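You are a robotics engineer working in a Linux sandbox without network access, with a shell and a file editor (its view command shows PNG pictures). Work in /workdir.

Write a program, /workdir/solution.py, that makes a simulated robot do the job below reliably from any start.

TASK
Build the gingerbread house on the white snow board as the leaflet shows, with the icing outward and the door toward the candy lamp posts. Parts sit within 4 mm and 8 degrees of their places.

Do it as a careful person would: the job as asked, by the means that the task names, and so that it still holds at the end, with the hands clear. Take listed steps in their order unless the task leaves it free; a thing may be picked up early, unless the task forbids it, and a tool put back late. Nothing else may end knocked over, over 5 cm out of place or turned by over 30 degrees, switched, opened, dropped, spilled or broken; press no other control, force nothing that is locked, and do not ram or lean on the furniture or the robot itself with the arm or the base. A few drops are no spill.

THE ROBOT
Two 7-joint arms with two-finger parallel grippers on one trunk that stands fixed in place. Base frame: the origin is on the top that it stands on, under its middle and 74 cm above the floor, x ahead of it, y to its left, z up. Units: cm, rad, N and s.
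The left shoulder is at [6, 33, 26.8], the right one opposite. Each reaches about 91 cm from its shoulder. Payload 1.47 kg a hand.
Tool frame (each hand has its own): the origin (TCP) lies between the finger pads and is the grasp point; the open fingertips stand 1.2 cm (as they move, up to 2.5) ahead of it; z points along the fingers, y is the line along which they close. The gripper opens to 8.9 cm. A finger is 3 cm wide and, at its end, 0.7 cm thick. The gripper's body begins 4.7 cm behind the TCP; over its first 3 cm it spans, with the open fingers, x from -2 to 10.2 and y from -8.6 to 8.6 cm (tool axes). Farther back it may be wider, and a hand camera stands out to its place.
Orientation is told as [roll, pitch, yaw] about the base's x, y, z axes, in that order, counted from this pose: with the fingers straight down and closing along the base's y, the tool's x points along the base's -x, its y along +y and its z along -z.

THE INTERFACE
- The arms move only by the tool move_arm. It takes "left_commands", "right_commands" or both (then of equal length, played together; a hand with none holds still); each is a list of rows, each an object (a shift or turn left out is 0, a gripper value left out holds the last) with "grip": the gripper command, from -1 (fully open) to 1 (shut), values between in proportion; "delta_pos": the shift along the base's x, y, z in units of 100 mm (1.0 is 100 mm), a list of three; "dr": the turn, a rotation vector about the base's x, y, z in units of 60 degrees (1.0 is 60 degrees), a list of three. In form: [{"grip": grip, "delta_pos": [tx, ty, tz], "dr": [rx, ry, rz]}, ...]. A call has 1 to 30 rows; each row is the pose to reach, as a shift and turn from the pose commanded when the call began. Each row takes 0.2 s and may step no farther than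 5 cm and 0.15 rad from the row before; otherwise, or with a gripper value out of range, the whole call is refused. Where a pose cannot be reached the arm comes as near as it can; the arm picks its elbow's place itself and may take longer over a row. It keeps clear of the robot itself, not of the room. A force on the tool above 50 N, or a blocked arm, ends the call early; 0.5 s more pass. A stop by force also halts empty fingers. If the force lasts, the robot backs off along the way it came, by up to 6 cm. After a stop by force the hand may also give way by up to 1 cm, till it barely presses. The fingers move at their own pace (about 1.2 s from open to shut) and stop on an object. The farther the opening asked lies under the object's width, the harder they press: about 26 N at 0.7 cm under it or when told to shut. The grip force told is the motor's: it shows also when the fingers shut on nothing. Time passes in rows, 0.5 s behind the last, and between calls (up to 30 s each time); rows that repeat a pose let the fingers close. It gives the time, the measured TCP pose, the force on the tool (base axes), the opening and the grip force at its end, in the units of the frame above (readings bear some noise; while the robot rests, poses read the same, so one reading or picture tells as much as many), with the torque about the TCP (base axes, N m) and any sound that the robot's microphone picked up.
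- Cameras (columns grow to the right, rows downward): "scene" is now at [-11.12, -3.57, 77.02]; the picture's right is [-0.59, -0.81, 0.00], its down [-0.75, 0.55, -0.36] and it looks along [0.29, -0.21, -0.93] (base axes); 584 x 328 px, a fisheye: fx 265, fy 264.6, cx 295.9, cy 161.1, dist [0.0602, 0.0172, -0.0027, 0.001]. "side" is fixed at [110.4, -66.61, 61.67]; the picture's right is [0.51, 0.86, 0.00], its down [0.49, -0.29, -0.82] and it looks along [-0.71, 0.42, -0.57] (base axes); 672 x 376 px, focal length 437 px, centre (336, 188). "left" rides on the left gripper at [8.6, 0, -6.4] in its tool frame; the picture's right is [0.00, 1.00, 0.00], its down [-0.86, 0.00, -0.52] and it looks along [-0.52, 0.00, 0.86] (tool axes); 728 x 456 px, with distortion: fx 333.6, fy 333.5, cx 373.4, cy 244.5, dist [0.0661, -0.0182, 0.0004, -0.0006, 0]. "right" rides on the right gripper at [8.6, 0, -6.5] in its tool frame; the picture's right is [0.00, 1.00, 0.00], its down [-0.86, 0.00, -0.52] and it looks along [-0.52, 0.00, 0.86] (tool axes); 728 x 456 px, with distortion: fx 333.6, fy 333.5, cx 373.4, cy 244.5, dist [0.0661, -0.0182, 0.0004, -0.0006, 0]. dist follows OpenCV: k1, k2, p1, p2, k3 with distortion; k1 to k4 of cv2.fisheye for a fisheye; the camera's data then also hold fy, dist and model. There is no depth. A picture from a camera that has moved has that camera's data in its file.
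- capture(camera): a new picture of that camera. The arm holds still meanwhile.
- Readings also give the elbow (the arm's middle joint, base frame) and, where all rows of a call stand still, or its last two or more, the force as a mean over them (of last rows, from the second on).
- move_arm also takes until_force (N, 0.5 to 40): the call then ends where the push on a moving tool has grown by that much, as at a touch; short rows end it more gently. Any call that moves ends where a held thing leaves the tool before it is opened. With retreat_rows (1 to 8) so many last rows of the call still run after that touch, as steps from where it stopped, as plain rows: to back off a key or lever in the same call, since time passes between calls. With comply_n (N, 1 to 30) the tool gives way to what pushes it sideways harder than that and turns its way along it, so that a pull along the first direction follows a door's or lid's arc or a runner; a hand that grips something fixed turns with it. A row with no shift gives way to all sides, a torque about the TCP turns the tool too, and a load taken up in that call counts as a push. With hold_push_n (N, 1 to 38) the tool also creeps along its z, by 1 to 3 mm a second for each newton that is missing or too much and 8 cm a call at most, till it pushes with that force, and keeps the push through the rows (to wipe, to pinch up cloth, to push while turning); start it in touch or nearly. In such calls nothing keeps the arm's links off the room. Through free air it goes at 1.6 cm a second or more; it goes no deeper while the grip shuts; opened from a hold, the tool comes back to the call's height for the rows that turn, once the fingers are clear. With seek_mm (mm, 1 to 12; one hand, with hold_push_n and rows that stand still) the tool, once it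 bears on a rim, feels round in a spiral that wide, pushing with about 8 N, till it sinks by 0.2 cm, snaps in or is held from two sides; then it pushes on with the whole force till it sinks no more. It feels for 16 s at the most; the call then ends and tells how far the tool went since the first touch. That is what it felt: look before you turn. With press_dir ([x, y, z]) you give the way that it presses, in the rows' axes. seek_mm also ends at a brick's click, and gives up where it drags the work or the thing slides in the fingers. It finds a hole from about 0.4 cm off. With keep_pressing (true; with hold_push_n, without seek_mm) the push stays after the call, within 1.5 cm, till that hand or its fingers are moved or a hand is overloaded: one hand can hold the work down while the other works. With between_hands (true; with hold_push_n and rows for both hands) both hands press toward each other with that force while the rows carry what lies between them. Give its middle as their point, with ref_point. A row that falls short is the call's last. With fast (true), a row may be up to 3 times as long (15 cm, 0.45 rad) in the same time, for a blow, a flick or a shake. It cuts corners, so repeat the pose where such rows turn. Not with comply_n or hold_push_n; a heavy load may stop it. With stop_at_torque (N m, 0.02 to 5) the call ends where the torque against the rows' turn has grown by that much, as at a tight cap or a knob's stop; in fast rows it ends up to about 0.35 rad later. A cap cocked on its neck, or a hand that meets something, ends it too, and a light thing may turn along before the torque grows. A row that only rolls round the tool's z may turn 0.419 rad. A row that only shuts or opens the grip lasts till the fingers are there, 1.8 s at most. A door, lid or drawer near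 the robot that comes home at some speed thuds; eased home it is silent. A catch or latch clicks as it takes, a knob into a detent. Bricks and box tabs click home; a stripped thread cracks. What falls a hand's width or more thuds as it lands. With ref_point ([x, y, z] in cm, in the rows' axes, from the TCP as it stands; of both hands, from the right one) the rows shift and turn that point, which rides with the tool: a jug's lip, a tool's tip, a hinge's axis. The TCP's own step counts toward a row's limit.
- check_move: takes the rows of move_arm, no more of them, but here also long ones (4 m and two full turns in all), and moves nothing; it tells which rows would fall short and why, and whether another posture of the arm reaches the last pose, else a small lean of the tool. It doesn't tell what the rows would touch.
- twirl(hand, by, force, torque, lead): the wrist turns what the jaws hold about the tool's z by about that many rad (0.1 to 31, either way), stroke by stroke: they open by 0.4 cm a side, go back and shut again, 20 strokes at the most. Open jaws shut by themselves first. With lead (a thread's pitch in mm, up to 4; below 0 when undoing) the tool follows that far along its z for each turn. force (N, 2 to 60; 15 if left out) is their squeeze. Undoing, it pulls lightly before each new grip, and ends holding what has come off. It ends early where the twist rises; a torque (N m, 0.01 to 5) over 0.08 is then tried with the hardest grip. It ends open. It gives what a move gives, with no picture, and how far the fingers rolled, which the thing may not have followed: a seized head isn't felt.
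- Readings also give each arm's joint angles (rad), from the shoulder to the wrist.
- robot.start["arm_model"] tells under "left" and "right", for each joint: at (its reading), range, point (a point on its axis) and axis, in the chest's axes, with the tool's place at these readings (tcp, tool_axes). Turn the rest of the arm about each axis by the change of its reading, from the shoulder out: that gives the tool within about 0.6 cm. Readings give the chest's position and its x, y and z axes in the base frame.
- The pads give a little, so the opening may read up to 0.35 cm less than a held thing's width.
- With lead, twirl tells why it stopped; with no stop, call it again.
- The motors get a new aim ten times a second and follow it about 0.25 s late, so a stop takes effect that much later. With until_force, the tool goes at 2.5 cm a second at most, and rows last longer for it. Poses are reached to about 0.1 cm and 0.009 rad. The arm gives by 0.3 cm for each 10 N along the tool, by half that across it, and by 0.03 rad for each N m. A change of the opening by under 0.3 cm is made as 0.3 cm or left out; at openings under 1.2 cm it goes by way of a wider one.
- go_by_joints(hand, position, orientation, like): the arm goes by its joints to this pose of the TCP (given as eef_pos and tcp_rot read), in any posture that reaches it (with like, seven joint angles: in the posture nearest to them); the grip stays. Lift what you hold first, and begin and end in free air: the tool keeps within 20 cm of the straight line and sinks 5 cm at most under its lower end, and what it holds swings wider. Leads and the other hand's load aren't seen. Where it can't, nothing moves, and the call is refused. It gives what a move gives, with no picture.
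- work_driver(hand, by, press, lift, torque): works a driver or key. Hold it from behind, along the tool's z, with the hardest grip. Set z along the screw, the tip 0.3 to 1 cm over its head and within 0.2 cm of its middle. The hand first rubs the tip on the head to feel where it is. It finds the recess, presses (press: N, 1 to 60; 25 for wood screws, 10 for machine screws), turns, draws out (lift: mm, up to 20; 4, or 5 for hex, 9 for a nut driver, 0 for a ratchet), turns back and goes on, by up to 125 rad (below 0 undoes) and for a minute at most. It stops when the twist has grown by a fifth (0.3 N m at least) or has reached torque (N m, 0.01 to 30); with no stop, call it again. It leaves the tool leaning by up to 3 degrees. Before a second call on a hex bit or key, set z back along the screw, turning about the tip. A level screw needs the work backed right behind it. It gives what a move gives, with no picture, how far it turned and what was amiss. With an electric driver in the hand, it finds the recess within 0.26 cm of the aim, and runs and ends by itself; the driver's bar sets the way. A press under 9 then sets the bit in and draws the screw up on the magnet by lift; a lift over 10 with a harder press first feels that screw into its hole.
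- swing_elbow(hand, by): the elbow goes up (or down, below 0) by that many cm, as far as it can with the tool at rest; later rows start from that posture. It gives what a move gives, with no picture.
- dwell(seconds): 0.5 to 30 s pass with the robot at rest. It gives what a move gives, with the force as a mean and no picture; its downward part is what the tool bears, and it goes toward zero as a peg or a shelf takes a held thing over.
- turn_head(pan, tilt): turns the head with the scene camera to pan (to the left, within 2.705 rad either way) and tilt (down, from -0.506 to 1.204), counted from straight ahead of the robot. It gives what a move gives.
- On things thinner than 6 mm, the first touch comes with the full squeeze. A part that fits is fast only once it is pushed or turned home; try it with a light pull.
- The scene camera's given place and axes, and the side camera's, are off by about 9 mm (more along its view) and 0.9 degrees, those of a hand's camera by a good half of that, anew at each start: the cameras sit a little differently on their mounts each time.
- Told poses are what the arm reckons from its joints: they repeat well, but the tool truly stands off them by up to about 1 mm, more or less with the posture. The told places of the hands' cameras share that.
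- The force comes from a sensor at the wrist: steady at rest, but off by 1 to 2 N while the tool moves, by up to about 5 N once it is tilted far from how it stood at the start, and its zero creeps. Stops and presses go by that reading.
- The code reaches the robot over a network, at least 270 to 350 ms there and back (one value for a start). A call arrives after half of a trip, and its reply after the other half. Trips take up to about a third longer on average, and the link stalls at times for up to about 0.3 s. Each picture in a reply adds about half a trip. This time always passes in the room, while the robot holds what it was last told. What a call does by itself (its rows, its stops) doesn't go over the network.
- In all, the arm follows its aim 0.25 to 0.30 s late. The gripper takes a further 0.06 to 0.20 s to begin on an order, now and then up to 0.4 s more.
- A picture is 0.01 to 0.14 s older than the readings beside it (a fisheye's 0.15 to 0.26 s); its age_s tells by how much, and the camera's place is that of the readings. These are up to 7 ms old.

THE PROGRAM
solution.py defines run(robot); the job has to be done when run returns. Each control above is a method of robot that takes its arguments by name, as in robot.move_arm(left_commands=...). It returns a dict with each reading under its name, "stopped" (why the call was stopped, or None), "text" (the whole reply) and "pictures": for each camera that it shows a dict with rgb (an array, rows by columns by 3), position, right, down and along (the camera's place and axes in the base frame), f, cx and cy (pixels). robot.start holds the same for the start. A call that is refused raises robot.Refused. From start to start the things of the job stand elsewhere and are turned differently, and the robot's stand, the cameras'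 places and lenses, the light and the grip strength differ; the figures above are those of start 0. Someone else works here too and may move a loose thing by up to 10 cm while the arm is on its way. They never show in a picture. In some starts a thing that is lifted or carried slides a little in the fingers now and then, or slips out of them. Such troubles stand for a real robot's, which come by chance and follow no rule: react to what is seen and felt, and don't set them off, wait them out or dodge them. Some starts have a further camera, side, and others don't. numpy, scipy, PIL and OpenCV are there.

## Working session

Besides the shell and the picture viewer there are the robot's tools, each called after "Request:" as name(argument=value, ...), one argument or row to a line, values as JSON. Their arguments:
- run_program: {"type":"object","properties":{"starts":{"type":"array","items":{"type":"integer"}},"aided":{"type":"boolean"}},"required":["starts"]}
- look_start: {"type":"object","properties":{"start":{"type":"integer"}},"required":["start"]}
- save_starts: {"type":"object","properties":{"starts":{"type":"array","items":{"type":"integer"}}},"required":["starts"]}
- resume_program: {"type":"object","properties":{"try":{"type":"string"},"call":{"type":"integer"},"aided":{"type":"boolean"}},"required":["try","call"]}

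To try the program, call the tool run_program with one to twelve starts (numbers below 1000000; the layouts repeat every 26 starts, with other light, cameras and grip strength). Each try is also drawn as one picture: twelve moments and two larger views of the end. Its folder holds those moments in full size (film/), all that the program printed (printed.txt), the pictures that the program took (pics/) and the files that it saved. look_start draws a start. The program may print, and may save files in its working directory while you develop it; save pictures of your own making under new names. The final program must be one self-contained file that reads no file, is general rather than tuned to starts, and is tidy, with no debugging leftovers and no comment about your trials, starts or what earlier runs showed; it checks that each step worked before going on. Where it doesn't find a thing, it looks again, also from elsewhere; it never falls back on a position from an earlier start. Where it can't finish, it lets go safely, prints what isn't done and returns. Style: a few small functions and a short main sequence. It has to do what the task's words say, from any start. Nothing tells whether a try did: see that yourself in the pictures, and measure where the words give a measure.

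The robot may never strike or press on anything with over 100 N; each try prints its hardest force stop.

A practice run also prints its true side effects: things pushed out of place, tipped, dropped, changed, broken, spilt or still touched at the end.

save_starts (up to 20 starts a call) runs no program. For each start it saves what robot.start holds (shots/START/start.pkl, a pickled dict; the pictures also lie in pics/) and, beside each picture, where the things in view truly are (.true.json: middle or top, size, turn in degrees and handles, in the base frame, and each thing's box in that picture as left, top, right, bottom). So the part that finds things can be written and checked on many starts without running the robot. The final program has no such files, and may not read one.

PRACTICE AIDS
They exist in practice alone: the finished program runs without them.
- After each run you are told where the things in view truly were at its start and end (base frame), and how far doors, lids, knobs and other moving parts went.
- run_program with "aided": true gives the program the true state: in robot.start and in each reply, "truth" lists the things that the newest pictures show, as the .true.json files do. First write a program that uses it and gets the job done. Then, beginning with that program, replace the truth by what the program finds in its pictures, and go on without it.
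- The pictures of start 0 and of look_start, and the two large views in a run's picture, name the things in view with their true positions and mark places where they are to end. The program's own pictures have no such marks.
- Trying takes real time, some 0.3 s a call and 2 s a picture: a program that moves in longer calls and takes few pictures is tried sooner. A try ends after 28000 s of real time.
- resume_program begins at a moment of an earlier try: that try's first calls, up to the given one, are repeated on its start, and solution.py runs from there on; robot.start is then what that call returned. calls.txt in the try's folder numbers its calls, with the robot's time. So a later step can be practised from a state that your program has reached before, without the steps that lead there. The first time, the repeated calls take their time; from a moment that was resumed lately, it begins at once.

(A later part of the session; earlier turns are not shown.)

```bash
cd /workdir/dev; cat src/e_arm.py src/f_plan.py
```

```text
# ---------------------------------------------------------------- the arm

SHOULDER = np.array([6, -33, 26.8])


class Setback(Exception):
    """Something didn't go as planned; the step has to begin anew."""


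def pointing(yaw, pitch=0.):
    """The tool pointing down, its camera facing along yaw, the fingers tipped that way by pitch."""
    return turn(z=yaw) @ turn(y=180 - pitch)


def wrist(pose):
    return apply(pose, (0, 0, -24.7)) - SHOULDER


def spare_reach(pose):
    """How much farther in or out the arm could hold the tool like this."""
    along = wrist(pose) @ pose[:3, 2]
    span = np.hypot(along, np.sqrt(abs(norm(wrist(pose)) ** 2 - along ** 2)) - 7.6)
    return min(span - 14, 64.3 - span)


def attitude(pose):
    """The tool's lean (a rotation vector), the arm's bearing, and the wrist's twist against that (0 to 360)."""
    lean = unit(np.array([pose[1, 2], -pose[0, 2]])) * np.degrees(np.arccos(min(1, -pose[2, 2])))
    level = turn(*-lean) @ pose
    bearing, yaw = np.degrees(np.arctan2([wrist(pose)[1], -level[1, 0]], [wrist(pose)[0], -level[0, 0]]))
    return lean, bearing, (yaw - bearing) % 360


def path(poses, step=4., angle=7.):
    """Small steps through the poses, turning the way round that spares the wrist its stop."""
    ends = [np.array([*pose[:3, 3], *lean, bearing + twist])
            for pose, (lean, bearing, twist) in zip(poses, map(attitude, poses))]
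    return [move(*c[:3]) @ turn(*c[3:5]) @ pointing(c[5]) for a, b in zip(ends, ends[1:])
            for c in np.linspace(a, b, int(2 + max(norm((b - a)[:3]) / step, norm((b - a)[3:]) / angle)))[1:]]


HOME = move(45, -25, 32) @ pointing(90)


def reachable(pose):
    """The pose, drawn toward home as far as the arm's reach asks."""
    for _ in range(20):
        if spare_reach(pose) < .3:
            pose = move(*unit(HOME[:2, 3] - pose[:2, 3])) @ pose
    return pose


class Arm:
    """The right arm: pose is where its tool was measured, aim where it was last sent."""

    def __init__(self, robot):
        self.robot = robot
        self.read(robot.start)

    def read(self, reply, aim=None):
        roll, pitch, yaw = np.degrees(reply["right_tcp_rot"])
        self.pose = move(*reply["right_eef_pos"]) @ turn(z=yaw) @ turn(y=pitch) @ turn(x=roll) @ pointing(0)
        self.width, self.squeeze = reply["right_grip_width"], reply["right_finger_force"]
        self.joints = reply["right_joint angles"]
        if aim is None:
            self.aim = self.pose
        else:
            error = inv(aim) @ self.pose
            self.aim = aim @ move(*.3 * error[:3, 3]) @ turn(*.3 * rotvec(error))

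    def rows(self, poses):
        rows, turned = [], np.zeros(3)
        for pose in poses:
            short = rotvec(pose @ inv(self.aim))
            turned = min((short, short - 360 * unit(short)), key=lambda way: norm(way - turned))
            rows.append({"delta_pos": ((pose - self.aim)[:3, 3] / 10).tolist(), "dr": (turned / 60).tolist()})
        return rows

    def follow(self, poses, **options):
        """Moves through these poses; False where something stopped the arm."""
        for first in range(0, len(poses), 20):
            part = poses[first:first + 20]
            reply = self.robot.move_arm(right_commands=self.rows(part), **options)
            arrived = not reply["stopped"] and norm(reply["right_eef_pos"] - part[-1][:3, 3]) < .5
            self.read(reply, part[-1] if arrived else None)
            if not arrived:
                return False
        return True

    def glide(self, *poses, step=4.):
        if not self.follow(path([self.aim, *poses], step)):
            raise Setback("the arm stopped on its way")

    def feel(self, pose, step=.15, force=4):
        """Moves slowly to the pose, but not against a resistance; gives the distance that is left."""
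        for _ in range(3):
            before = self.pose[:3, 3]
            arrived = self.follow(path([self.aim, pose], step, step * 10), until_force=force)
            if arrived or norm(self.pose[:3, 3] - before) < .2:
                break
        return norm((self.pose - pose)[:3, 3])

    def can_follow(self, *poses):
        steps = path([self.aim, *poses], 40, 45)[:30]
        return "short" not in self.robot.check_move(right_commands=self.rows(steps))["text"]

    def open_to(self, width):
        self.read(self.robot.move_arm(right_commands=[{"grip": 1 - width / 4.45}]), self.aim)

    def unwind(self):
        """Takes the home pose with the elbow straight up."""
        self.read(self.robot.go_by_joints(hand="right", position=HOME[:3, 3].tolist(), orientation=[0, 0, np.pi / 2],
                                          like=[.2, 0, 0, 1.8, 0, 1.2, 1.77]))

    def get_ready(self):
        """Parks the left arm out of the way and brings the right one home."""
        start = np.array(self.robot.start["left_eef_pos"])
        places = [*np.linspace(start, (*start[:2], 42), 9), *np.linspace((*start[:2], 42), (30, 30, 42), 18)]
        self.robot.move_arm(left_commands=[{"delta_pos": ((place - start) / 10).tolist()} for place in places])
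        self.follow([up(self.aim, height) for height in np.linspace(0, 36 - self.aim[2, 3], 8)])
        self.unwind()


# ---------------------------------------------------------------- the job

def grips(height, yaws, *ways):
    """Tool poses in a part's frame, each with its drawback; a way is (pitch, shift, sink, drawback)."""
    return [(move(z=height) @ pointing(yaw, pitch) @ move(-shift, 0, sink - TIP), drawback)
            for yaw in yaws for pitch, shift, sink, drawback in ways]


def both_ways(*ways):
    return [(s * pitch, s * shift, *rest) for pitch, shift, *rest in ways for s in (1, -1)]


# How a kind of part is handled.
#   grips, opening, thickness, squeeze: where it is taken, and the fingers' width before, on and under it
#   spins, axes: the turns that leave it the same, and the axes that have to agree with its place
#   entries, high, low: it comes down from high to low over its place in one of these attitudes
#   rest: it is let go this far over its place
#   least: so much of its outline shows where it is found
Kind = namedtuple("Kind", "grips opening thickness squeeze spins axes entries high low rest least",
                  defaults=((0, 180), (1, 2), [np.eye(4)], 4.5, 1.8, -.15, .3))
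GABLE_KIND = Kind(grips(7.7, (0, 180), (20, -.4, 1.8, 0), (10, -.4, 1.6, 1), (0, 0, 1.2, 2), (-15, 0, .5, 3)),
                  2.2, .69, .2, spins=[0], entries=[move(y=-.4)])
KINDS = {
    WINDOW_GABLE: GABLE_KIND,
    DOOR_GABLE: GABLE_KIND,
    SIDE_WALL: Kind(grips(5, (0, 180), (12, 0, 2.4, 0), (0, 0, 2.4, .5), (0, 0, .8, 2), *both_ways((8, 1.2, .8, 3))),
                    2.2, .69, .2, spins=[0], entries=[turn(z=22), turn(z=-22)], high=10),
    FIR: Kind(grips(5, (0, 180), (15, 0, 2.2, 0), (0, 0, 2.2, .5), (0, 0, 1, 2), *both_ways((20, .5, .8, 3))),
              2.2, .69, .2, least=.18),
    ROOF: Kind(grips(1.4, range(0, 360, 45), (0, 0, .58, 0), *both_ways((12, .8, .44, .5), (24, .8, .33, 1.5))),
               4, 2.05, 1.45, high=4, low=1.5),
    STICK: Kind(grips(0, (90, 270), (0, 0, .9, 0), (0, 0, .45, 2),
                      *both_ways((15, .8, .75, .2), (25, .8, .68, .5), (15, .8, .28, 2.5))),
                2.6, 1.2, .7, axes=[1], rest=1., least=.25),
    LAMP: Kind(grips(4.6, range(0, 360, 15), (0, 0, 2.2, 0), (0, 0, 1, 1), (0, 0, .5, 2),
                     *both_ways(*[(pitch, shift, sink, drawback) for pitch in (15, 30, 45, 58)
                                  for shift, sink, drawback in ((0, 2, 0), (0, 1, 1), (0, .5, 2), (-.7, .4, 3))])),
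               3, 1.6, 1.07, spins=range(0, 360, 30), axes=[2], low=1.6, least=.22),
}

# The leaflet's steps, with each part's place on the board.
Step = namedtuple("Step", "name shape place")
STEPS = [
    Step("window gable", WINDOW_GABLE, move(0, 7.93, 1.2) @ turn(z=180)),
    Step("door gable", DOOR_GABLE, move(0, -2.93, 1.2)),
    Step("right wall", SIDE_WALL, move(5.14, 2.5, 1.2) @ turn(z=90)),
    Step("left wall", SIDE_WALL, move(-5.14, 2.5, 1.2) @ turn(z=-90)),
    Step("left roof", ROOF, move(0, 2.5, 12.57) @ turn(y=-40) @ move(-4.38)),
    Step("right roof", ROOF, move(0, 2.5, 12.57) @ turn(y=40) @ move(4.38)),
    Step("ridge stick", STICK, move(0, 2.5, 13.1)),
    Step("right lamp post", LAMP, move(*SOCKETS[0], 1.2)),
    Step("left lamp post", LAMP, move(*SOCKETS[1], 1.2)),
    Step("fir", FIR, move(*SLOT, 1.2)),
]


def misfit(part, place):
    """How far the part is from a place, where 1 stands for 4 mm or 8 degrees."""
    kind = KINDS[part.shape]
    cosine = max((inv(place @ turn(z=spin)) @ part.pose).diagonal()[list(kind.axes)].min() for spin in kind.spins)
    return max(norm(part.middle() - apply(place, part.shape.middle)) / .4, np.degrees(np.arccos(min(1, cosine))) / 8)


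def standoff(pose, height=0.):
    """The tool drawn back from a grip, and raised."""
    return up(pose @ move(z=-3), height)


def strain(pose):
    """How awkward it is for the arm to grip or let go at this pose (inf if it can't)."""
    lean, _, twist = attitude(pose)
    spare = min(spare_reach(pose), spare_reach(up(pose, 4)))
    if norm(lean) > 62 or abs(twist - 180) > 155 or spare < .2:
        return np.inf
    return (norm(lean) / 35) ** 2 + ((twist - 180) / 170) ** 4 + 1 / (spare + .3)


def crowding(poses, opening, things):
    """How little room the hand has at these poses (inf if too little)."""
    total = 0
    for pose in poses:
        gaps = np.array([Thing(gripper(opening), pose).gap(thing) for thing in things])
        if gaps.min() < .4:
            return np.inf
        total += np.maximum(0, 1.4 - gaps).sum()
    return total


def plan(arm, part, place, others):
    """The best grip on the part, with the spin and entry for its place; None if there is none."""
    kind = KINDS[part.shape]

    @functools.cache
    def crowding_at_pick(n):
        pose = part.pose @ kind.grips[n][0]
        return crowding([pose @ move(z=-.4), standoff(pose), standoff(pose, 5)], kind.opening, [part, *others])

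    queue = [(cost + strain(place @ turn(z=spin) @ grip) + strain(up(place, kind.low) @ turn(z=spin) @ entry @ grip),
              False, n, spin, k)
             for n, (grip, drawback) in enumerate(kind.grips) if (cost := drawback + 2 * strain(part.pose @ grip)) < np.inf
             for spin in kind.spins for k, entry in enumerate(kind.entries)]
    heapq.heapify(queue)
    while queue and queue[0][0] < np.inf:
        cost, judged, n, spin, k = heapq.heappop(queue)
        grip, target = kind.grips[n][0], place @ turn(z=spin)
        pick, put = part.pose @ grip, up(target, max(kind.rest, 0)) @ grip
        entry = up(target, kind.low) @ kind.entries[k] @ grip
        if judged:
            if arm.can_follow(standoff(pick, 5), pick, up(pick, 4), up(entry, 2), put):
                return grip, turn(z=spin), kind.entries[k]
        elif crowding_at_pick(n) < np.inf:
            cost += crowding([put @ move(z=-.4), entry, standoff(put, 3)], kind.opening, others)
            heapq.heappush(queue, (cost + crowding_at_pick(n), True, n, spin, k))
    return None
```

```bash
cd /workdir/dev; cat src/g_site.py src/h_build.py; cat wrap.py
```

```text
# ---------------------------------------------------------------- keeping track of the things

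SURVEY = [  # the point looked at, the camera's distance, yaw and pitch
    ((70, -13, 0), 40, 70, -10), ((50, -19, 0), 30, 100, -10), ((24, -18, 0), 36, 130, 0),
    ((18, -21, 0), 36, 200, -15), ((50, -19, 0), 30, 190, -15), ((42, -21, 0), 32, 260, -10),
    ((70, -15, 0), 38, 290, -15)]
FINDING_ORDER = [SIDE_WALL, SIDE_WALL, DOOR_GABLE, WINDOW_GABLE, FIR, ROOF, ROOF, STICK, LAMP, LAMP]
IN_HAND, STEADY = (.08, .1, .4, 1, 2, 1, .04), (.15, .15, 0, 0, 0, .5)
JOLTS = [np.eye(4), move(z=1.2)] + [jolt for s in (-1, 1) for jolt in (
    move(z=.5) @ turn(y=5 * s), move(y=.35 * s) @ turn(x=-4 * s), move(.6 * s), move(y=.7 * s))]


def viewpoint(point, distance, yaw, pitch):
    """The tool pose from which the hand camera looks at the point."""
    return move(*point) @ pointing(yaw, pitch) @ move(.52 * distance - 8.6, 0, 6.5 - .854 * distance)


def settle_roll(part):
    """Turns a round part's pose about its own axis so that one of its other axes lies level."""
    x, y, z = part.pose[2, :3]
    if part.shape is STICK:
        part.pose = part.pose @ turn(y=np.degrees(np.arctan2(x, z)))
    elif part.shape is LAMP:
        part.pose = part.pose @ turn(z=np.degrees(np.arctan2(y, x)))


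class Site:
    """Where the things are, as far as the pictures have shown."""

    def __init__(self):
        self.board, self.rack, self.tray = Thing(BOARD), Thing(RACK), Thing(TRAY)
        self.parts = [Thing(shape) for shape in FINDING_ORDER]
        self.fixtures, self.mount, self.held = [Thing(FIXTURES, np.eye(4))], np.eye(4), None

    def known(self, but=None):
        return [t for t in (self.board, self.rack, self.tray, *self.parts) if t.pose is not None and t is not but]

    def obstacles(self, but=None):
        return self.fixtures + self.known(but)

    def track(self, thing, views, spread=None, seeds=(), **options):
        """Refits a thing where it was or at the seeds, unless it is hidden; forgets it where the pictures deny it."""
        before, others, spread = thing.pose, self.known(thing), spread or self.spread(thing)
        hits, expected = fit(thing, views, others, spread, **options)
        if expected < 20:
            thing.pose = before
        elif hits < .8 * expected and seeds:
            best_fit(thing, seeds, views, others, spread, .6 * self.least(thing), .55, 3, **options)
        elif hits < .6 * self.least(thing) * expected:
            thing.pose = None
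        return thing.pose is not None

    def measure(self, part, views):
        """Refits a part that may have shifted, or may hang askew in its groove."""
        middle = move(*part.shape.middle)
        return self.track(part, views, seeds=[part.pose @ middle @ jolt @ inv(middle) for jolt in JOLTS])

    def spread(self, thing):
        return LEVEL if thing not in self.parts else LOOSE if thing.shape in (ROOF, STICK, LAMP) else UPRIGHT

    def least(self, thing):
        return KINDS[thing.shape].least if thing in self.parts else .6 if thing is self.board else .2

    def seeds(self, part, views):
        seeds = [self.board.pose @ step.place for step in STEPS if step.shape is part.shape]
        if part.shape in (ROOF, STICK, LAMP):
            seeds += loose_seeds(part.shape, views, self.known())
        elif self.rack.pose is not None:
            seeds += [self.rack.pose @ move(0, y, 1) @ turn(z=flip) for y in RACK_SLOTS for flip in (0, 180)]
        return seeds

    def find_board(self, views):
        """Finds the board, and with it how the camera sits on the hand and where the leaflet stands."""
        seeds = [*flat_seeds(BOARD, views)] + [self.board.pose] * (self.board.pose is not None)
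        if not best_fit(self.board, seeds, views, self.known(self.board), LEVEL, reaches=(20, 12)):
            return False
        if not self.track(self.board, views, reaches=(16, 10, 6, 3, 3), mount_spread=(1,) * 6):
            return False
        self.mount = inv(views[0].told) @ views[0].pose
        for outline in patches(views, WHITE, .6) if len(self.fixtures) == 1 else ():
            away = outline.mean(0) - self.board.pose[:2, 3]
            if norm(away) > 18 and norm(outline.mean(0) - SHOULDER[:2]) > 25:
                corners = [(*corner + z * .5 * unit(away), z) for corner in outline for z in (0, 27)]
                self.fixtures.append(Thing(Shape((ANY, np.array(corners))), np.eye(4)))
        return True

    def search(self, views):
        """Refits what is known and looks for what isn't."""
        for thing in self.known(self.held):
            if thing is not self.board:
                (self.measure if thing in self.parts else self.track)(thing, views)
        for stand in self.rack, self.tray:
            if stand.pose is None:
                best_fit(stand, [*flat_seeds(stand.shape, views)], views, self.known(), LEVEL, .15)
        missing = [part for part in self.parts if part.pose is None]
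        for part in missing:
            best_fit(part, self.seeds(part, views), views, self.known(), self.spread(part), self.least(part))
        for part in missing:
            if part.pose is not None and KINDS[part.shape].spins == [0]:
                sides = [Thing(part.shape, part.pose @ turn(z=flip)) for flip in (0, 180)]
                part.pose = max(sides, key=lambda side: icing_votes(side, views, self.known(part))).pose
                self.track(part, views)

    def misfit(self, step):
        """How far the step's place is from being filled."""
        return min((misfit(part, self.board.pose @ step.place) for part in self.parts
                    if part.shape is step.shape and part.pose is not None and self.board.pose is not None),
                   default=np.inf)

    def spare_parts(self, step):
        """The parts that may go to the step's place, the nearest first."""
        def owner(part):
            misfits = {s.name: misfit(part, self.board.pose @ s.place) for s in STEPS if s.shape is part.shape}
            return min(misfits, key=misfits.get) if min(misfits.values()) < 4 else step.name

        def is_free(part):
            return not any(other.shape in (ROOF, STICK) and other.middle()[2] > part.middle()[2] + 1
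                           and other.gap(part) < .5 for other in self.known(part))

        parts = [part for part in self.parts if part.shape is step.shape and part.pose is not None]
        return sorted((part for part in parts if owner(part) == step.name and is_free(part)),
                      key=lambda part: norm(part.middle() - (self.board.pose @ step.place)[:3, 3]))


# ---------------------------------------------------------------- building

class Builder:
    """Looks, picks and puts; grip is the tool's pose in the frame of the held part."""

    def __init__(self, robot):
        self.robot, self.arm, self.site = robot, Arm(robot), Site()
        self.grip = self.origin = None
        self.rounds = itertools.cycle((0, -35, 30))

    def look(self):
        if self.site.held:
            self.site.held.pose = self.arm.pose @ inv(self.grip)
        hand = Thing(gripper(round(self.arm.width, 1), with_camera=False), self.arm.pose)
        return View(self.robot.capture(camera="right")["pictures"]["right"], hand, self.site.mount)

    def room(self, pose):
        """The least gap that the hand and its load would have at this pose."""
        moving = [Thing(gripper(round(self.arm.width, 1)), pose)]
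        if self.site.held:
            moving.append(Thing(self.site.held.shape, pose @ inv(self.grip)))
        return min(a.gap(b) for a in moving for b in self.site.obstacles(self.site.held))

    def travel(self, goal):
        """Goes up, across at the lowest level that is clear, and down to the goal."""
        for level in np.arange(min(self.arm.aim[2, 3], goal[2, 3]), 42, 2):
            across = [reachable(up(pose, max(0, level - pose[2, 3]))) for pose in (self.arm.aim, goal)]
            if all(self.room(pose) > 2 for pose in across + path(across, 2.5, 12)):
                break
        self.arm.glide(across[0], *across, across[1], goal, step=3. if self.site.held else 4.)

    def go_home(self):
        self.travel(HOME)
        if abs(self.arm.joints[2]) > .3:
            self.arm.unwind()

    def look_from(self, *place):
        pose = reachable(viewpoint(*place))
        while self.room(pose) < 2 and pose[2, 3] < 40:
            pose = reachable(up(pose, 2))
        self.travel(pose)
        return self.look()

    def survey(self):
        """Looks over the whole table, and again from other sides while something is missing."""
        views = []
        if not self.site.held:
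            self.arm.open_to(8.9)
        for shift in itertools.islice(self.rounds, 3):
            views += [self.look_from(point, distance, np.clip(yaw + shift, 60, 300), pitch)
                      for point, distance, yaw, pitch in SURVEY]
            if self.site.find_board(views):
                self.site.search(views)
                if all(part.pose is not None for part in self.site.parts):
                    break
        self.go_home()

    def inspect(self):
        """Measures the board and all that is on it from three sides."""
        self.arm.open_to(8.9)
        board = self.site.board
        views = [self.look_from(apply(board.pose, (0, 0, 5)), 26, yaw, 0) for yaw in (240, 150, 65)]
        near = [part for part in self.site.known(board) if norm(part.middle()[:2] - board.pose[:2, 3]) < 13]
        if not all([self.site.track(thing, views) for thing in (board, *near)]):
            raise Setback("a part isn't where it was put")
        self.go_home()

    def pick(self, part, grip):
        """Takes the part with this grip and lifts it clear."""
        kind, views = KINDS[part.shape], []
        self.arm.open_to(kind.opening)
        self.travel(standoff(part.pose @ grip, 5))
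        for height, step in (0, .5), (None, .2):
            views.append(self.look())
            planned = part.pose
            if not self.site.track(part, views) or misfit(part, planned) > 3:
                raise Setback("a part has moved")
            pose = part.pose @ grip
            if self.arm.feel(pose if height is None else standoff(pose), step) > .4:
                self.withdraw()
                raise Setback("the fingers met something")
        self.arm.open_to(kind.squeeze)
        if abs(self.arm.width - kind.thickness) > .4 or self.arm.squeeze < 3:
            self.let_go(kind)
            raise Setback("the fingers missed the part")
        self.site.held, self.grip, self.origin = part, inv(part.pose) @ self.arm.pose, part.pose
        self.arm.glide(up(self.arm.aim, 3), step=.5)

    def regard_load(self):
        """Measures how the part lies in the fingers, and the board beneath it; False if the part doesn't show."""
        part, view = self.site.held, self.look()
        if abs(self.arm.width - KINDS[part.shape].thickness) > .4:
            raise Setback("the part has slipped out")
        pivot = move(*self.arm.pose[:3, 3]) @ turn(z=np.degrees(np.arctan2(*self.arm.pose[1::-1, 1])) - 90)
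        seeds = [up(part.pose, -slid) for slid in (0, .5, 1, 1.6, 2.3)]
        shows = best_fit(part, seeds, [view], self.site.known(part), IN_HAND, .15, pivot=pivot)
        if shows:
            self.grip = inv(part.pose) @ self.arm.pose
        part.pose = self.arm.pose @ inv(self.grip)
        if not self.site.track(self.site.board, [view], STEADY):
            raise Setback("the board has moved")
        return shows

    def put(self, place, entry):
        """Lowers the held part into its place on the board, and tries again while it doesn't go in."""
        part = self.site.held
        kind = KINDS[part.shape]

        def over(height, attitude=np.eye(4)):
            return up(self.site.board.pose, height) @ place @ attitude @ self.grip

        self.travel(reachable(over(kind.high, entry)))
        self.regard_load()
        for shift in (0, 0, .2, -.2, .35, -.35):
            if self.arm.feel(over(kind.low, entry), .4) > .4:
                self.arm.glide(reachable(over(kind.high, entry)), step=1)
                self.regard_load()
                continue
            self.arm.feel(over(kind.low), .3)
            self.regard_load()
            aside = move(*shift * unit(self.arm.pose[:2, 0]))
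            self.arm.feel(aside @ over(kind.low - .1))
            self.arm.feel(aside @ over(kind.rest))
            self.regard_load()
            if misfit(part, up(self.site.board.pose, max(kind.rest, 0)) @ place) < 1:
                self.let_go(kind)
                part.pose = self.site.board.pose @ place
                return
            self.arm.glide(up(self.arm.aim, over(kind.low)[2, 3] - self.arm.aim[2, 3]), step=.5)
        raise Setback("the part doesn't go into its place")

    def let_go(self, kind):
        self.arm.open_to(kind.opening)
        self.site.held = None
        self.withdraw()

    def withdraw(self):
        self.arm.glide(standoff(self.arm.aim), reachable(standoff(self.arm.aim, 5)), step=1.)

    def put_back(self):
        """Sets a held part down where it was taken."""
        part = self.site.held
        if part and self.arm.width > KINDS[part.shape].thickness - .4:
            self.travel(reachable(up(self.origin, 4) @ self.grip))
            self.arm.feel(up(self.origin, -.15) @ self.grip)
            part.pose = self.arm.pose @ inv(self.grip)
            self.let_go(KINDS[part.shape])
        elif part:
            self.site.held = part.pose = None

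    def do(self, step):
        """Brings a part to the step's place and measures the result."""
        for part in self.site.spare_parts(step):
            settle_roll(part)
            if choice := plan(self.arm, part, self.site.board.pose @ step.place, self.site.obstacles(part)):
                grip, spin, entry = choice
                self.pick(part, grip)
                self.put(step.place @ spin, entry)
                self.inspect()
                return
        raise Setback("no part for it is within reach")


def next_step(site, tries):
    """The first step that isn't done; the demand on a part eases with the tries that it took."""
    return next((step for step in STEPS if site.misfit(step) > (.75 if tries[step.name] < 3 else 1)), None)


def run(robot):
    builder, tries, unsure = Builder(robot), Counter(), True
    builder.arm.get_ready()
    while (step := next_step(builder.site, tries)) and tries[step.name] < 6:
        try:
            if unsure:
                builder.put_back()
                builder.survey()
                unsure = False
            else:
                tries[step.name] += 1
                builder.do(step)
        except (Setback, robot.Refused) as setback:
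            print(f"{step.name}: {setback}")
            tries[step.name] += unsure
            unsure = True
    builder.put_back()
    builder.go_home()
    undone = [step.name for step in STEPS if builder.site.misfit(step) > 1]
    print("Not done: " + ", ".join(undone) if undone else "The house is built.")


# ================================================================ development wrapper (not part of the final file)
import sys as _sys, pickle as _pickle, time as _time, traceback as _tb
_NAMES={WINDOW_GABLE:'window',DOOR_GABLE:'door',SIDE_WALL:'side',FIR:'fir',ROOF:'roof',STICK:'stick',LAMP:'lamp',BOARD:'board',RACK:'rack',TRAY:'tray'}
_KEY={'window':'window gable','door':'door gable','side':'side wall','fir':'fir','roof':'gingerbread roof','stick':'ridge stick','lamp':'lamp post','board':'snow','rack':'gingerbread rack','tray':'roof board'}
_S={'calls':[],'truth':[],'depth':0,'b':None,'t':0}
def _f(a,n=2): return '('+' '.join(f'{v:.{n}f}' for v in np.ravel(a))+')'
def _log(*a): _S['out'].write(f"[{len(_S['calls'])} {_S['t']:.0f}s] "+' '.join(map(str,a))+'\n'); _S['out'].flush()
def _err(t):
    if t.pose is None: return 'None'
    n=_NAMES[t.shape]; c=[x for x in _S['truth'] if _KEY[n] in x['name'] and (n=='tray' or 'roof board' not in x['name'])]
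    tilt=np.degrees(np.arccos(np.clip(t.pose[2,2],-1,1))); s=f"at{_f(t.middle(),1)} tilt {tilt:.0f}"
    if c:
        x=min(c,key=lambda x:norm(x['centre']-t.middle())); s+=f" ERR{_f(t.middle()-x['centre'],1)} ttilt {x['tilt']}"
    return s
class _Proxy:
    def __init__(s,r): s._r=r; s.start=r.start; s.Refused=r.Refused
    def __getattr__(s,name):
        def call(**k):
            try: r=getattr(s._r,name)(**k)
            except s.Refused as e:
                _S['calls'].append((name,k,str(e))); _log('REFUSED',name,e); raise
            d=dict(r); d['pictures']={c:{a:b for a,b in p.items() if a!='rgb'} for c,p in r.get('pictures',{}).items()}
            _S['calls'].append((name,k,d)); _S['t']=r.get('t',_S['t'])
            if name=='capture': _S['truth']=r.get('truth',[])
            if name=='check_move' and 'short' in r['text']: _log('check:',r['text'][:260].replace('\n',' '))
            if r.get('stopped'): _log('stop:',r['stopped'][:90],'F',r.get('right_contact_force'))
            return r
        return call
def _hook(owner,name,after):
    f=getattr(owner,name) if not isinstance(owner,dict) else owner[name]
    def g(*a,**k):
        r=f(*a,**k); after(r,*a,**k); return r
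    if isinstance(owner,dict): owner[name]=g
    else: setattr(owner,name,g)
def _fit(r,t,views,*a,**k): _S['fit']=r; _S.setdefault('fits',[]).append(r)
_hook(globals(),'fit',_fit)
def _bf(r,t,*a,**k):
    _log('  best',_NAMES[t.shape],sorted(_S['fits'],key=lambda r:r[1]/4-r[0])[:3],_err(t)); _S['fits']=[]
_hook(globals(),'best_fit',_bf)
def _tr(r,s,t,*a,**k):
    _log('  track',_NAMES[t.shape],_S['fit'],_err(t)); _S['fits']=[]
_hook(Site,'track',_tr)
def _pl(r,arm,part,place,others):
    if r is None: _log('PLAN none',_NAMES[part.shape],_err(part)); return
    g=r[0]; a=attitude(part.pose@g); b=attitude(place@r[1]@g)
    _log('PLAN',_NAMES[part.shape],'drawback',[d for x,d in KINDS[part.shape].grips if x is g],'tcp',_f(g[:3,3],1),'z',_f(g[:3,2]),'pick lean/twist',_f(a[0],0),round(a[2]),'put',_f(b[0],0),round(b[2]),'cpu',round(_time.process_time()))
_hook(globals(),'plan',_pl)
_hook(Arm,'feel',lambda r,s,*a,**k:_log('  feel left',round(r,2),'z',round(s.pose[2,3],2)) if r>.13 else None)
_hook(Arm,'open_to',lambda r,s,w:_log('  grip',w,s.width,s.squeeze) if w<2 else None)
_hook(Arm,'follow',lambda r,s,p,**k:_log('  follow failed',_f((s.pose-p[-1])[:3,3]),s.joints) if not r and not k else None)
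_hook(Builder,'regard_load',lambda r,s:_log('  load grip',_f(s.grip[:3,3]),_f(s.grip[:3,2],3),'w',s.arm.width))
_hook(Builder,'inspect',lambda r,s:_log('INSPECT',[round(float(s.site.misfit(x)),2) for x in STEPS if s.site.misfit(x)<9]))
_hook(Builder,'__init__',lambda r,s,*a:_S.update(b=s))
_run=run
def run(robot):
    _S['out']=open(globals().get('_OUT','out.txt'),'w'); globals()['print']=lambda *a:(_log('PRINT',*a),_sys.stdout.write(' '.join(map(str,a))+'\n'))
    try: _run(_Proxy(robot))
    except Exception:
        _log(_tb.format_exc()); _sys.stdout.write(_tb.format_exc()[-400:])
    if '_OUT' not in globals():
        st=dict(robot.start); st['pictures']={}
        _pickle.dump((st,_S['calls']),open('calls.pkl','wb'))
```

```bash
cd /workdir/dev; for f in e2.py sn.py dump011.py rp.py ed.py x_insert.py x_fir.py; do echo "#### $f"; cat $f; done; ls ../runs | tail -30
```

```text
#### e2.py
from sn import *
def regard(site,arm,width,grip0,v):
    part=site.held
    pivot=move(*arm[:3,3])@turn(z=np.degrees(np.arctan2(*arm[1::-1,1]))-90)
    squash=arm@np.diag([1,width/KINDS[part.shape].thickness,1,1])@inv(arm)
    taken=arm@inv(grip0)
    seeds=[up(taken,-s) for s in np.arange(0,4,.5)]+[arm@turn(y=a)@inv(grip0) for a in (-6,6,-13,13)]
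    part.pose=squash@taken
    ok=site.track(part,[v],IN_HAND,[squash@s for s in seeds],pivot=pivot)
    return ok
bad=0;N=0
for d in ('011_start0','011_start1','011_start4'):
    for r in load(d):
        if r['held'] is None or 'regard' not in r['caller']: continue
        v,T,h=scene(r)
        if NAMES[h.shape] not in sys.argv[1]: continue
        site=Site(); site.board,site.rack,site.tray=T[:3]; site.parts=T[3:]; site.held=h
        p0=r['arm']@inv(r['grip0']); h.pose=p0; x=tru(h,r); true=(x['centre']-h.middle())@p0[:3,:3]
        ok=regard(site,r['arm'],r['width'],r['grip0'],v); N+=1
        if not ok: print(d[-1],r['n'],NAMES[h.shape],'none'); continue
        e=(h.middle()-apply(p0,h.shape.middle))@p0[:3,:3]
        if abs(e-true).max()>float(sys.argv[2]): print(d[-1],r['n'],NAMES[h.shape],'foot',x['foot_top_z'][0],'true',true.round(1),'ERR',e-true,'rot',rotvec(inv(p0)@h.pose).round(1),'s %.2f'%np.linalg.det(h.pose),S['fit'])
print(N)
#### sn.py
# offline access to snapshots: from sn import *; R=load('011_start0'); v,T,held=scene(R[i])
from rp import *
BY={v:k for k,v in NAMES.items()}
def load(d):
    R=pickle.load(open(f'/workdir/runs/{d}/snaps.pkl','rb'))
    pics=sorted(glob.glob(f'/workdir/runs/{d}/pics/*_right.png'))[1:]
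    for r,p in zip(R,pics): r['pic']=p; r['run']=d
    return R
def view(r):
    hand=Thing(gripper(round(r['width'],1),with_camera=False),r['arm'])
    return View(dict(r['meta'],rgb=np.array(Image.open(r['pic']).convert('RGB'))),hand,r['mount'])
def scene(r):
    T=[Thing(BY[n],p) for n,p in r['things']]; S['truth']=r['truth']
    return view(r),T,(None if r['held'] is None else T[r['held']])
def tru(t,r):
    from rp import _KEY
    n=NAMES[t.shape]; c=[x for x in r['truth'] if _KEY[n] in x['name'] and (n=='tray' or 'roof board' not in x['name'])]
    return min(c,key=lambda x:norm(x['centre']-t.middle())) if c else None
#### dump011.py
from rp import *
from rp import _hook
recs=[]
def keep(r,b):
    n=len(S['calls'])
    recs.append(dict(n=n,t=S['t'],arm=b.arm.pose,width=b.arm.width,mount=b.site.mount,held=(b.site.known().index(b.site.held) if b.site.held else None),
      grip0=G.get('g'),things=[(NAMES[t.shape],t.pose) for t in b.site.known()],truth=S['truth'],meta=S['calls'][-1][2]['pictures']['right'],caller=sys._getframe(2).f_code.co_name+'/'+sys._getframe(3).f_code.co_name+'/'+sys._getframe(4).f_code.co_name))
G={}
_hook(Builder,'look',keep)
_hook(Builder,'pick',lambda r,b,*a:G.update(g=b.grip))
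d=sys.argv[1]
replay(d)
pickle.dump(recs,open(f'/workdir/runs/{d}/snaps.pkl','wb')); print(d,len(recs))
#### rp.py
# replay a recorded try offline: from rp import *; b=replay('010_start1', upto)
import glob,pickle,sys,os
from PIL import Image
_OUT='/tmp/replay.txt'
exec(''.join(open(f).read() for f in sorted(glob.glob('/workdir/dev/src/*.py')))+open('/workdir/dev/wrap.py').read())
from mont import mont
np.set_printoptions(precision=2,suppress=True,linewidth=170)
S=_S; NAMES=_NAMES; err=_err; VIEWS={}; SNAP={}
class End(BaseException): pass
class Fake:
    class Refused(Exception): pass
    def __init__(s,d,upto):
        s.d='/workdir/runs/'+d; s.start,s.calls=pickle.load(open(s.d+'/calls.pkl','rb')); s.n=0; s.upto=upto
        pics=sorted(glob.glob(s.d+'/pics/*_right.png'))[1:]; s.pic=dict(zip([i for i,c in enumerate(s.calls) if c[0]=='capture'],pics))
    def __getattr__(s,name):
        def call(**k):
            if s.n>=min(s.upto,len(s.calls)): raise End()
            n,kk,r=s.calls[s.n]
            if n!=name: sys.stdout.write(f'diverged at {s.n} {n} {name}\n'); raise End()
            s.n+=1
            if isinstance(r,str): raise s.Refused(r)
            if n=='capture': r=dict(r); r['pictures']={'right':dict(r['pictures']['right'],rgb=np.array(Image.open(s.pic[s.n-1]).convert('RGB')))}
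            return r
        return call
def _keep(r,b):
    n=len(S['calls']); VIEWS[n]=r; SNAP[n]=([Thing(t.shape,t.pose) for t in b.site.known()],S['truth'])
    for k in sorted(VIEWS)[:-30]: del VIEWS[k]
_hook(Builder,'look',_keep)
def replay(d,upto=10**9):
    S['calls'].clear(); VIEWS.clear()
    try: run(Fake(d,upto))
    except End: pass
    globals()['print']=__builtins__['print'] if isinstance(__builtins__,dict) else __builtins__.print
    return S['b']
def overlay(v,things,only=None,scale=2,reach=3):
    im=cv2.resize((np.clip(v.rgb,0,1)*255).astype(np.uint8),None,fx=scale,fy=scale,interpolation=cv2.INTER_CUBIC)
    for t in only or things:
        e=v.edges(t,[o for o in things if o is not t])
        if not e: continue
        m=v.match(*e[1:],reach)
        for p,a,d in zip(e[1],e[2],m):
            q=(p+.5)*scale-.5; col=(255,0,255) if np.isnan(d) else (0,255,0) if abs(d)<1.5 else (0,255,255)
            cv2.circle(im,tuple(np.int32(q*16)),20,col,-1,cv2.LINE_AA,4)
    return im
def pic(d,n):
    f=Fake(d,0); return f.pic[n-1]
def show(d,ns,name,truthz=True,cols=2,out='/tmp/a.png',scale=1):
    """overlay of the pre-fit estimate (as known when the picture was taken)"""
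    ims=[]
    for n in ns:
        b=replay(d,n); v=VIEWS[n]; T=SNAP[n][0]
        only=[t for t in T if NAMES[t.shape] in name]
        im=overlay(v,T,only,scale=2); ims.append(cv2.resize(im,None,fx=.5*scale,fy=.5*scale,interpolation=cv2.INTER_AREA))
    mont(ims,out,cols)
#### ed.py
import glob
def sub(a,b,n=1):
    hits=[f for f in sorted(glob.glob('/workdir/dev/src/*.py')) if a in open(f).read()]
    assert len(hits)==1,(len(hits),a)
    s=open(hits[0]).read(); assert n==0 or s.count(a)==n,(s.count(a),a)
    open(hits[0],'w').write(s.replace(a,b))
def between(a,z,b):
    hits=[f for f in sorted(glob.glob('/workdir/dev/src/*.py')) if a in open(f).read()]
    assert len(hits)==1,(len(hits),a)
    s=open(hits[0]).read(); i=s.index(a); j=s.index(z,i+1) if z else len(s)
    open(hits[0],'w').write(s[:i]+b+s[j:])
#### x_insert.py

def _trials(b,step,strategies):
    arm,site=b.arm,b.site
    part=site.spare_parts(step)[0]; settle_roll(part)
    grip,spin,entry=plan(arm,part,site.board.pose@step.place,site.obstacles(part))
    b.pick(part,grip); place=step.place@spin
    def over(h,dx=0,dy=0,att=np.eye(4)): return up(site.board.pose,h)@place@move(dx,dy)@att@b.grip
    b.travel(reachable(over(7)))
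    arm.feel(over(1.7),.4)
    def look():
        v=b.look(); site.track(site.board,[v],(.3,.3,0,0,0,1))
        T=_S['truth']; n=_KEY[_NAMES[part.shape]]
        c=[x for x in T if n in x['name']]; bb=[x for x in T if 'snow' in x['name']]
        if not c or not bb: return 'no truth'
        x=min(c,key=lambda x:norm(x['centre']-part.middle()))
        return f"inhand{_f((x['centre']-part.middle())@part.pose[:3,:3],1)} tilt{x['tilt']} board{bb[0]['centre'][:2]}{bb[0]['yaw']}"
    def raw(**k):
        r=b.robot.move_arm(**k); arm.read(r); return r
    for name in strategies:
        for dx,dy in (0,0),(.15,0),(-.15,0),(0,.15),(0,-.15),(.25,.15),(-.25,-.15):
            s=look(); arm.glide(over(1.7,dx,dy),over(1.5,dx,dy),step=.3); t0=_S['t']; note=''
            if name=='press': arm.feel(over(-.3,dx,dy),force=10)
            if name=='seek':
                if arm.feel(over(-.2,dx,dy))>.6:
                    r=raw(right_commands=[{}]*3,hold_push_n=9,seek_mm=3,press_dir=[0,0,-1]); note=str(r['stopped'])[:150]
            if name=='dither':
                ps=[over(h,dx+.17*np.cos(k*np.pi/3)*min(1,max(0,(h-.55)/.2)),dy+.17*np.sin(k*np.pi/3)*min(1,max(0,(h-.55)/.2))) for k,h in enumerate(np.linspace(1.3,.5,40))]
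                note=str(arm.follow(ps,until_force=14)); arm.feel(over(-.2,dx,dy),force=8)
            if name=='corner':
                def c(h,x,a): return over(h,dx+x,dy,move(-5.48)@turn(y=-a)@move(5.48))
                arm.glide(c(1.5,.4,4.5),step=.3); l1=arm.feel(c(.55,.4,4.5),force=8); l2=arm.feel(c(.55,-.15,4.5),step=.08,force=4)
                h0=arm.aim; piv=arm.aim@inv(b.grip)@move(-5.48)
                l3=arm.feel(piv@turn(y=4.5)@inv(piv)@h0,force=10); arm.feel(up(arm.aim,-.8),force=8); note=_f([l1,l2,l3])
            end=apply(inv(site.board.pose@place)@arm.pose@inv(b.grip),(0,0,0))
            _log('TRIAL',_NAMES[part.shape],name,(dx,dy),'OK' if end[2]<.3 else 'FAIL',_f(end),'%.0fs'%(_S['t']-t0),'| before',s,note)
            arm.glide(up(arm.aim,1.7-end[2]),step=.3)
    _log('TRIAL end',look())
    arm.glide(over(1.5),step=.3)
    if arm.feel(over(-.2))>.6: raw(right_commands=[{}]*3,hold_push_n=9,seek_mm=3,press_dir=[0,0,-1])
    part.pose=site.board.pose@place
    b.let_go(KINDS[part.shape]); b.go_home()
def _run(robot):
    b=Builder(robot); b.arm.get_ready(); b.survey()
    for k,s in (9,('press','seek','dither')),(7,('press','seek','dither')),(0,('corner','press','seek','dither')):
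        try: _trials(b,STEPS[k],s)
        except (Setback,robot.Refused) as e:
            _log('TRIAL setback',e); b.put_back(); b.survey()
#### x_fir.py

def _run(robot):
    b=Builder(robot); b.arm.get_ready(); b.survey(); arm,site=b.arm,b.site
    step=STEPS[0]; part=site.spare_parts(step)[0]; kind=KINDS[part.shape]
    grip,spin,entry=plan(arm,part,site.board.pose@step.place,site.obstacles(part))
    arm.open_to(2.2); b.travel(standoff(part.pose@grip,5)); v=[b.look()]; site.track(part,v)
    arm.feel(standoff(part.pose@grip),.5); v.append(b.look()); site.track(part,v); arm.feel(part.pose@grip,.2)
    for a,w in ((1.2,.4),(1.0,.4),(1.5,.4),(1.2,.55),(.95,.62),(3,.4)):
        out=[]
        for rep in range(25):
            robot.move_arm(right_commands=[{'grip':1-a/4.45}])
            r=robot.move_arm(right_commands=[{'grip':1-w/4.45}]); out.append('%.0f'%r['right_finger_force'])
        _log('TRIAL',a,w,':',*out)
    arm.open_to(2.2); b.withdraw()
007_start110
007_start111
008_start0
008_start115
009_start0
009_start209
009_start215
009_start216
009_start218
009_start221
009_start223
009_start226
009_start227
009_start229
010_start0
010_start1
010_start4
011_start0
011_start1
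011_start4
012_start1
012_start4
013_start0
013_start1
013_start4
014_start1
014_start4
015_start1
016_start0
016_start4
```

```bash
cd /workdir/dev; echo "S['out']=open('/tmp/x','w')" >> sn.py; time python3 e2.py "window door side" 0.15; time python3 e2.py "roof stick lamp fir" 0.15
```

```text
0 54 window foot 3.2 true [-0.1  0.1 -0. ] ERR [ 0.09 -0.16 -0.19] rot [ 0.1 -0.2  0.3] s 0.87 (58, 103)
0 73 window foot 3.6 true [-0.1  0.1  0. ] ERR [ 0.13 -0.13 -0.17] rot [ 0.3 -0.1  0.3] s 0.88 (55, 101)
0 119 window foot 2.4 true [-0.   0.  -3.3] ERR [0.08 0.   0.18] rot [ 0.  -0.1 -1.1] s 0.88 (35, 70)
0 122 window foot 2.4 true [ 0.   0.  -3.3] ERR [-0.01 -0.01  3.35] rot [-0.1 -0.  -0.7] s 0.88 (36, 82)
0 126 window foot 2.0 true [-0.1  0.1 -3.3] ERR [ 0.15 -0.05 -0.31] rot [ 0.4 -0.  -0.7] s 0.88 (41, 82)
0 154 door foot 5.6 true [ 0.  -0.  -0.1] ERR [-0.01  0.04  0.15] rot [0.4 0.  0. ] s 0.95 (37, 102)
0 157 door foot 2.9 true [ 0.  -0.  -0.1] ERR [0.01 0.04 0.21] rot [-0.1 -0.1 -0.2] s 0.97 (27, 90)
0 161 door foot 1.2 true [ 0.  -0.  -0.1] ERR [-0.03  0.06  0.18] rot [-0.3  0.  -0.1] s 0.89 (30, 89)
0 173 door foot 3.9 true [ 0.  -0.1  0. ] ERR [-0.28  0.15  0.41] rot [ 0.7  5.5 -0.2] s 0.88 (18, 87)
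0 176 door foot 2.2 true [-0.  -0.1 -0.1] ERR [0.   0.16 0.11] rot [ 0.7  0.3 -0.2] s 0.86 (31, 87)
0 180 door foot 4.4 true [-0.1 -0.  -0.1] ERR [0.08 0.06 0.19] rot [ 0.4 -0.3 -0.3] s 0.90 (37, 90)
0 183 door foot 2.2 true [-0.1  0.  -0.1] ERR [-0.16  0.09  0.5 ] rot [ 1.   5.  -0.1] s 0.88 (31, 87)
0 209 side foot 2.9 true [-0.   0.1 -1.1] ERR [ 0.04 -0.09  1.13] rot [0. 0. 0.] s 0.94 (9, 16)
0 212 side foot 2.5 true [-0.1  0.1 -1.1] ERR [ 0.07 -0.07  1.12] rot [0. 0. 0.] s 0.94 (7, 18)
0 254 side foot 7.5 true [0.1 0.  0. ] ERR [-0.11  0.01 -1.59] rot [-0.1  0.4 -1.1] s 0.87 (13, 28)
0 268 side foot 12.4 true [ 0.1  0.1 -0.5] ERR [-0.09 -0.06 -0.25] rot [ 0.4 -0.3 -0.7] s 0.87 (13, 42)
0 271 side foot 12.1 true [ 0.1  0.1 -0.5] ERR [-0.09 -0.07  0.53] rot [ 0.   0.1 -0.2] s 0.89 (12, 29)
0 275 side foot 13.5 true [ 0.1  0.  -1.2] ERR [-0.08 -0.08  0.31] rot [-0.1  0.2 -0.6] s 0.88 (16, 39)
0 278 side foot 13.3 true [ 0.1  0.1 -1.6] ERR [-0.14 -0.08  0.22] rot [-0.2  0.6 -0.2] s 0.87 (11, 40)
0 314 door foot 5.6 true [-0.1  0.2  0.7] ERR [ 0.07 -0.14 -0.66] rot [ 0.7 -0.   0.1] s 0.88 (20, 66)
0 317 door foot 2.9 true [-0.   0.2  0.7] ERR [ 0.03 -0.11 -0.73] rot [ 0.5 -0.3  0.7] s 0.87 (13, 66)
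0 320 door foot 1.7 true [0.  0.2 0.7] ERR [ 0.04 -0.08 -0.7 ] rot [ 0.8 -0.6  0.2] s 0.89 (25, 81)
0 345 side foot 2.7 true [ 0.1  0.1 -0.3] ERR [-0.1  -0.12  0.27] rot [0. 0. 0.] s 0.88 (4, 15)
0 348 side foot 1.6 true [ 0.1  0.1 -0.2] ERR [-0.15 -0.07  0.24] rot [0. 0. 0.] s 0.88 (1, 5)
0 352 side foot 4.2 true [ 0.2  0.1 -0.2] ERR [-0.16 -0.05 -0.19] rot [ 0.3 -0.2 -0.2] s 0.88 (12, 21)
0 355 side foot 4.0 true [ 0.1  0.  -0.3] ERR [-0.13 -0.04 -0.18] rot [ 0.1 -0.1 -0.2] s 0.88 (6, 20)
0 359 side foot 7.5 true [ 0.1  0.1 -0.2] ERR [-0.1  -0.07 -0.19] rot [ 0.7  0.1 -0.4] s 0.87 (12, 42)
0 362 side foot 6.5 true [ 0.1  0.  -0.3] ERR [-0.16 -0.01 -0.2 ] rot [ 0.5 -0.  -0.7] s 0.88 (14, 36)
0 366 side foot 11.1 true [ 0.1  0.1 -0.2] ERR [-0.16 -0.1  -0.12] rot [ 0.1  0.9 -0.1] s 0.89 (14, 29)
0 369 side foot 10.0 true [ 0.1  0.1 -0.2] ERR [-0.19 -0.05 -0.08] rot [ 0.1  0.9 -0.1] s 0.90 (16, 40)
0 373 side foot 13.6 true [ 0.1  0.2 -0.2] ERR [-0.12 -0.15  0.07] rot [ 0.1 -0.2 -0. ] s 0.88 (13, 39)
0 376 side foot 13.9 true [ 0.2  0.1 -0.2] ERR [-0.22 -0.08 -0.17] rot [ 0.2  0.7 -0.2] s 0.89 (11, 31)
0 380 side foot 17.4 true [ 0.1  0.1 -0.2] ERR [-0.29 -0.03  0.32] rot [ 0.3  5.4 -0.4] s 0.89 (11, 30)
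0 383 side foot 15.9 true [ 0.1  0.1 -0.2] ERR [-0.19 -0.1  -0.12] rot [ 0.2  0.7 -0.4] s 0.88 (16, 39)
0 419 side foot 11.3 true [ 0.2 -0.   0. ] ERR [-0.2   0.04  0.07] rot [ 0.   0.2 -0.4] s 0.88 (34, 38)
0 422 side foot 5.6 true [0.2 0.1 0. ] ERR [-0.21  0.04 -0.5 ] rot [ 0.7  0.2 -0.7] s 0.88 (8, 33)
0 425 side foot 6.3 true [0.2 0.1 0.1] ERR [-0.19  0.01 -0.56] rot [ 0.5  0.3 -0.8] s 0.88 (11, 34)
0 429 side foot 8.5 true [0.2 0.1 0.1] ERR [-0.21  0.04 -2.59] rot [ 0.5  0.3 -1.2] s 0.87 (15, 34)
0 454 door foot 5.6 true [-0.1 -0.   0.3] ERR [-0.59  0.16  0.15] rot [ 0.5 12.8 -1.2] s 0.89 (26, 63)
0 457 door foot 5.0 true [ 0.  -0.   0.2] ERR [-0.66  0.15  0.11] rot [ 0.4 12.7 -1.2] s 0.89 (49, 76)
0 460 door foot 3.5 true [-0.   0.   0.2] ERR [ 0.05  0.04 -0.17] rot [ 0.4 -0.4 -0.8] s 0.88 (50, 80)
1 38 window foot 3.2 true [ 0.   0.1 -0. ] ERR [ 0.01 -0.08 -0.2 ] rot [-0.1 -0.3 -0.2] s 0.87 (26, 30)
1 42 window foot 2.0 true [0.  0.1 0.1] ERR [ 0.01 -0.07 -0.21] rot [-0.1 -0.4 -0.1] s 0.88 (16, 50)
1 46 window foot 3.4 true [-0.   0.1 -0. ] ERR [ 0.04 -0.11 -0.2 ] rot [-0.2 -0.2 -0.1] s 0.88 (30, 30)
1 50 window foot 1.9 true [-0.   0.1 -0. ] ERR [ 0.05 -0.06 -0.15] rot [-0.2 -0.3 -0.2] s 0.88 (22, 26)
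1 58 window foot 1.6 true [-0.   0.1 -0. ] ERR [ 0.05 -0.05 -0.2 ] rot [-0.1 -0.4 -0.2] s 0.88 (28, 30)
1 62 window foot 3.0 true [-0.  0. -0.] ERR [ 0.03 -0.02 -0.15] rot [-0.1 -0.4 -0.1] s 0.87 (28, 28)
1 66 window foot 1.6 true [-0.1  0.1 -0. ] ERR [ 0.09 -0.08 -0.19] rot [-0.  -0.5 -0.2] s 0.88 (23, 27)
1 70 window foot 2.9 true [-0.1  0.  -0. ] ERR [ 0.09 -0.04 -0.16] rot [-0.1 -0.4 -0.1] s 0.87 (29, 30)
1 74 window foot 1.7 true [-0.   0.1 -0. ] ERR [ 0.06 -0.07 -0.15] rot [-0.1 -0.3 -0.2] s 0.88 (27, 30)
1 78 window foot 3.0 true [-0.1  0.1  0. ] ERR [ 0.09 -0.04 -0.22] rot [-0.  -0.4 -0.2] s 0.87 (29, 30)
1 82 window foot 1.6 true [-0.1  0.  -0. ] ERR [ 0.12 -0.02 -0.2 ] rot [-0.  -0.5 -0.2] s 0.88 (22, 27)
1 263 door foot 5.7 true [-0.1  0.1  0.1] ERR [ 0.03 -0.02 -0.18] rot [0.2 0.7 0.2] s 0.86 (30, 34)
4 119 door foot 5.5 true [-0.   0.2  0.2] ERR [ 0.24 -0.11 -0.05] rot [ 0.2 -5.4  0.2] s 0.79 (17, 42)
4 126 door foot 1.4 true [-0.1  0.1  0.3] ERR [ 0.66 -0.05 -0.47] rot [  0.  -12.6   0.3] s 0.80 (12, 44)
120
0 570 stick foot 16.5 true [ 0.   0.2 -0. ] ERR [ 0.01 -0.18  0.12] rot [-0.1 -0.1 -0.2] s 0.90 (5, 37)
0 576 stick foot 13.2 true [-0.   0.1 -0. ] ERR [ 0.05 -0.1   0.17] rot [-0.5 -0.1 -0.2] s 0.91 (6, 38)
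0 685 roof foot 7.8 true [ 0.1 -0.1  0.1] ERR [-0.03  0.13  0.22] rot [ 0.4 -6.8  0.5] s 0.92 (30, 97)
0 723 roof none
0 726 roof foot 11.4 true [-0.   0.1  0. ] ERR [-0.31 -0.05  0.22] rot [ 0.  13.3  0.1] s 0.94 (21, 106)
0 729 roof foot 9.8 true [0.  0.1 0.1] ERR [-0.37 -0.06  0.2 ] rot [ 0.2 13.2  0.2] s 0.94 (26, 105)
0 733 roof foot 14.3 true [-0.1  0.1  0. ] ERR [-0.24 -0.02  0.23] rot [ 0.  12.9 -0.3] s 0.93 (24, 101)
0 736 roof foot 12.1 true [0.1 0.  0.1] ERR [-0.35 -0.02  0.2 ] rot [ 0.1 13.  -0.3] s 0.94 (22, 101)
0 774 roof none
0 777 roof foot 11.5 true [-0.1  0.1 -0. ] ERR [-0.98 -0.1  -1.35] rot [-0.1 -0.6  0. ] s 0.92 (15, 106)
0 780 roof foot 9.8 true [-0.1  0.1 -0.1] ERR [-0.22 -0.07  0.3 ] rot [ 0.3 12.8 -0.1] s 0.93 (24, 105)
0 784 roof none
0 787 roof foot 12.1 true [-0.3  0.1 -0.4] ERR [ 0.69 -0.05  0.34] rot [  0.3 -12.9  -0.7] s 0.94 (11, 105)
0 825 roof foot 11.6 true [-0.  0.  0.] ERR [-0.36 -0.03  0.22] rot [-0.  14.7 -0.3] s 0.93 (28, 101)
0 828 roof foot 9.1 true [-0.1  0.   0. ] ERR [-0.33 -0.06  0.21] rot [ 0.  14.5 -0. ] s 0.94 (34, 105)
0 832 roof foot 7.9 true [-0.1  0.1  0. ] ERR [-0.02 -0.06  0.19] rot [-0.1  7.8 -0.3] s 0.92 (13, 100)
4 190 roof foot 7.3 true [ 0.1  0.  -0. ] ERR [-0.27  0.08  0.22] rot [ 0.5  4.7 -0. ] s 0.91 (18, 102)
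50
real	0m23.600s
user	0m22.907s
sys	0m0.243s

real	0m16.303s
user	0m16.143s
sys	0m0.145s
```

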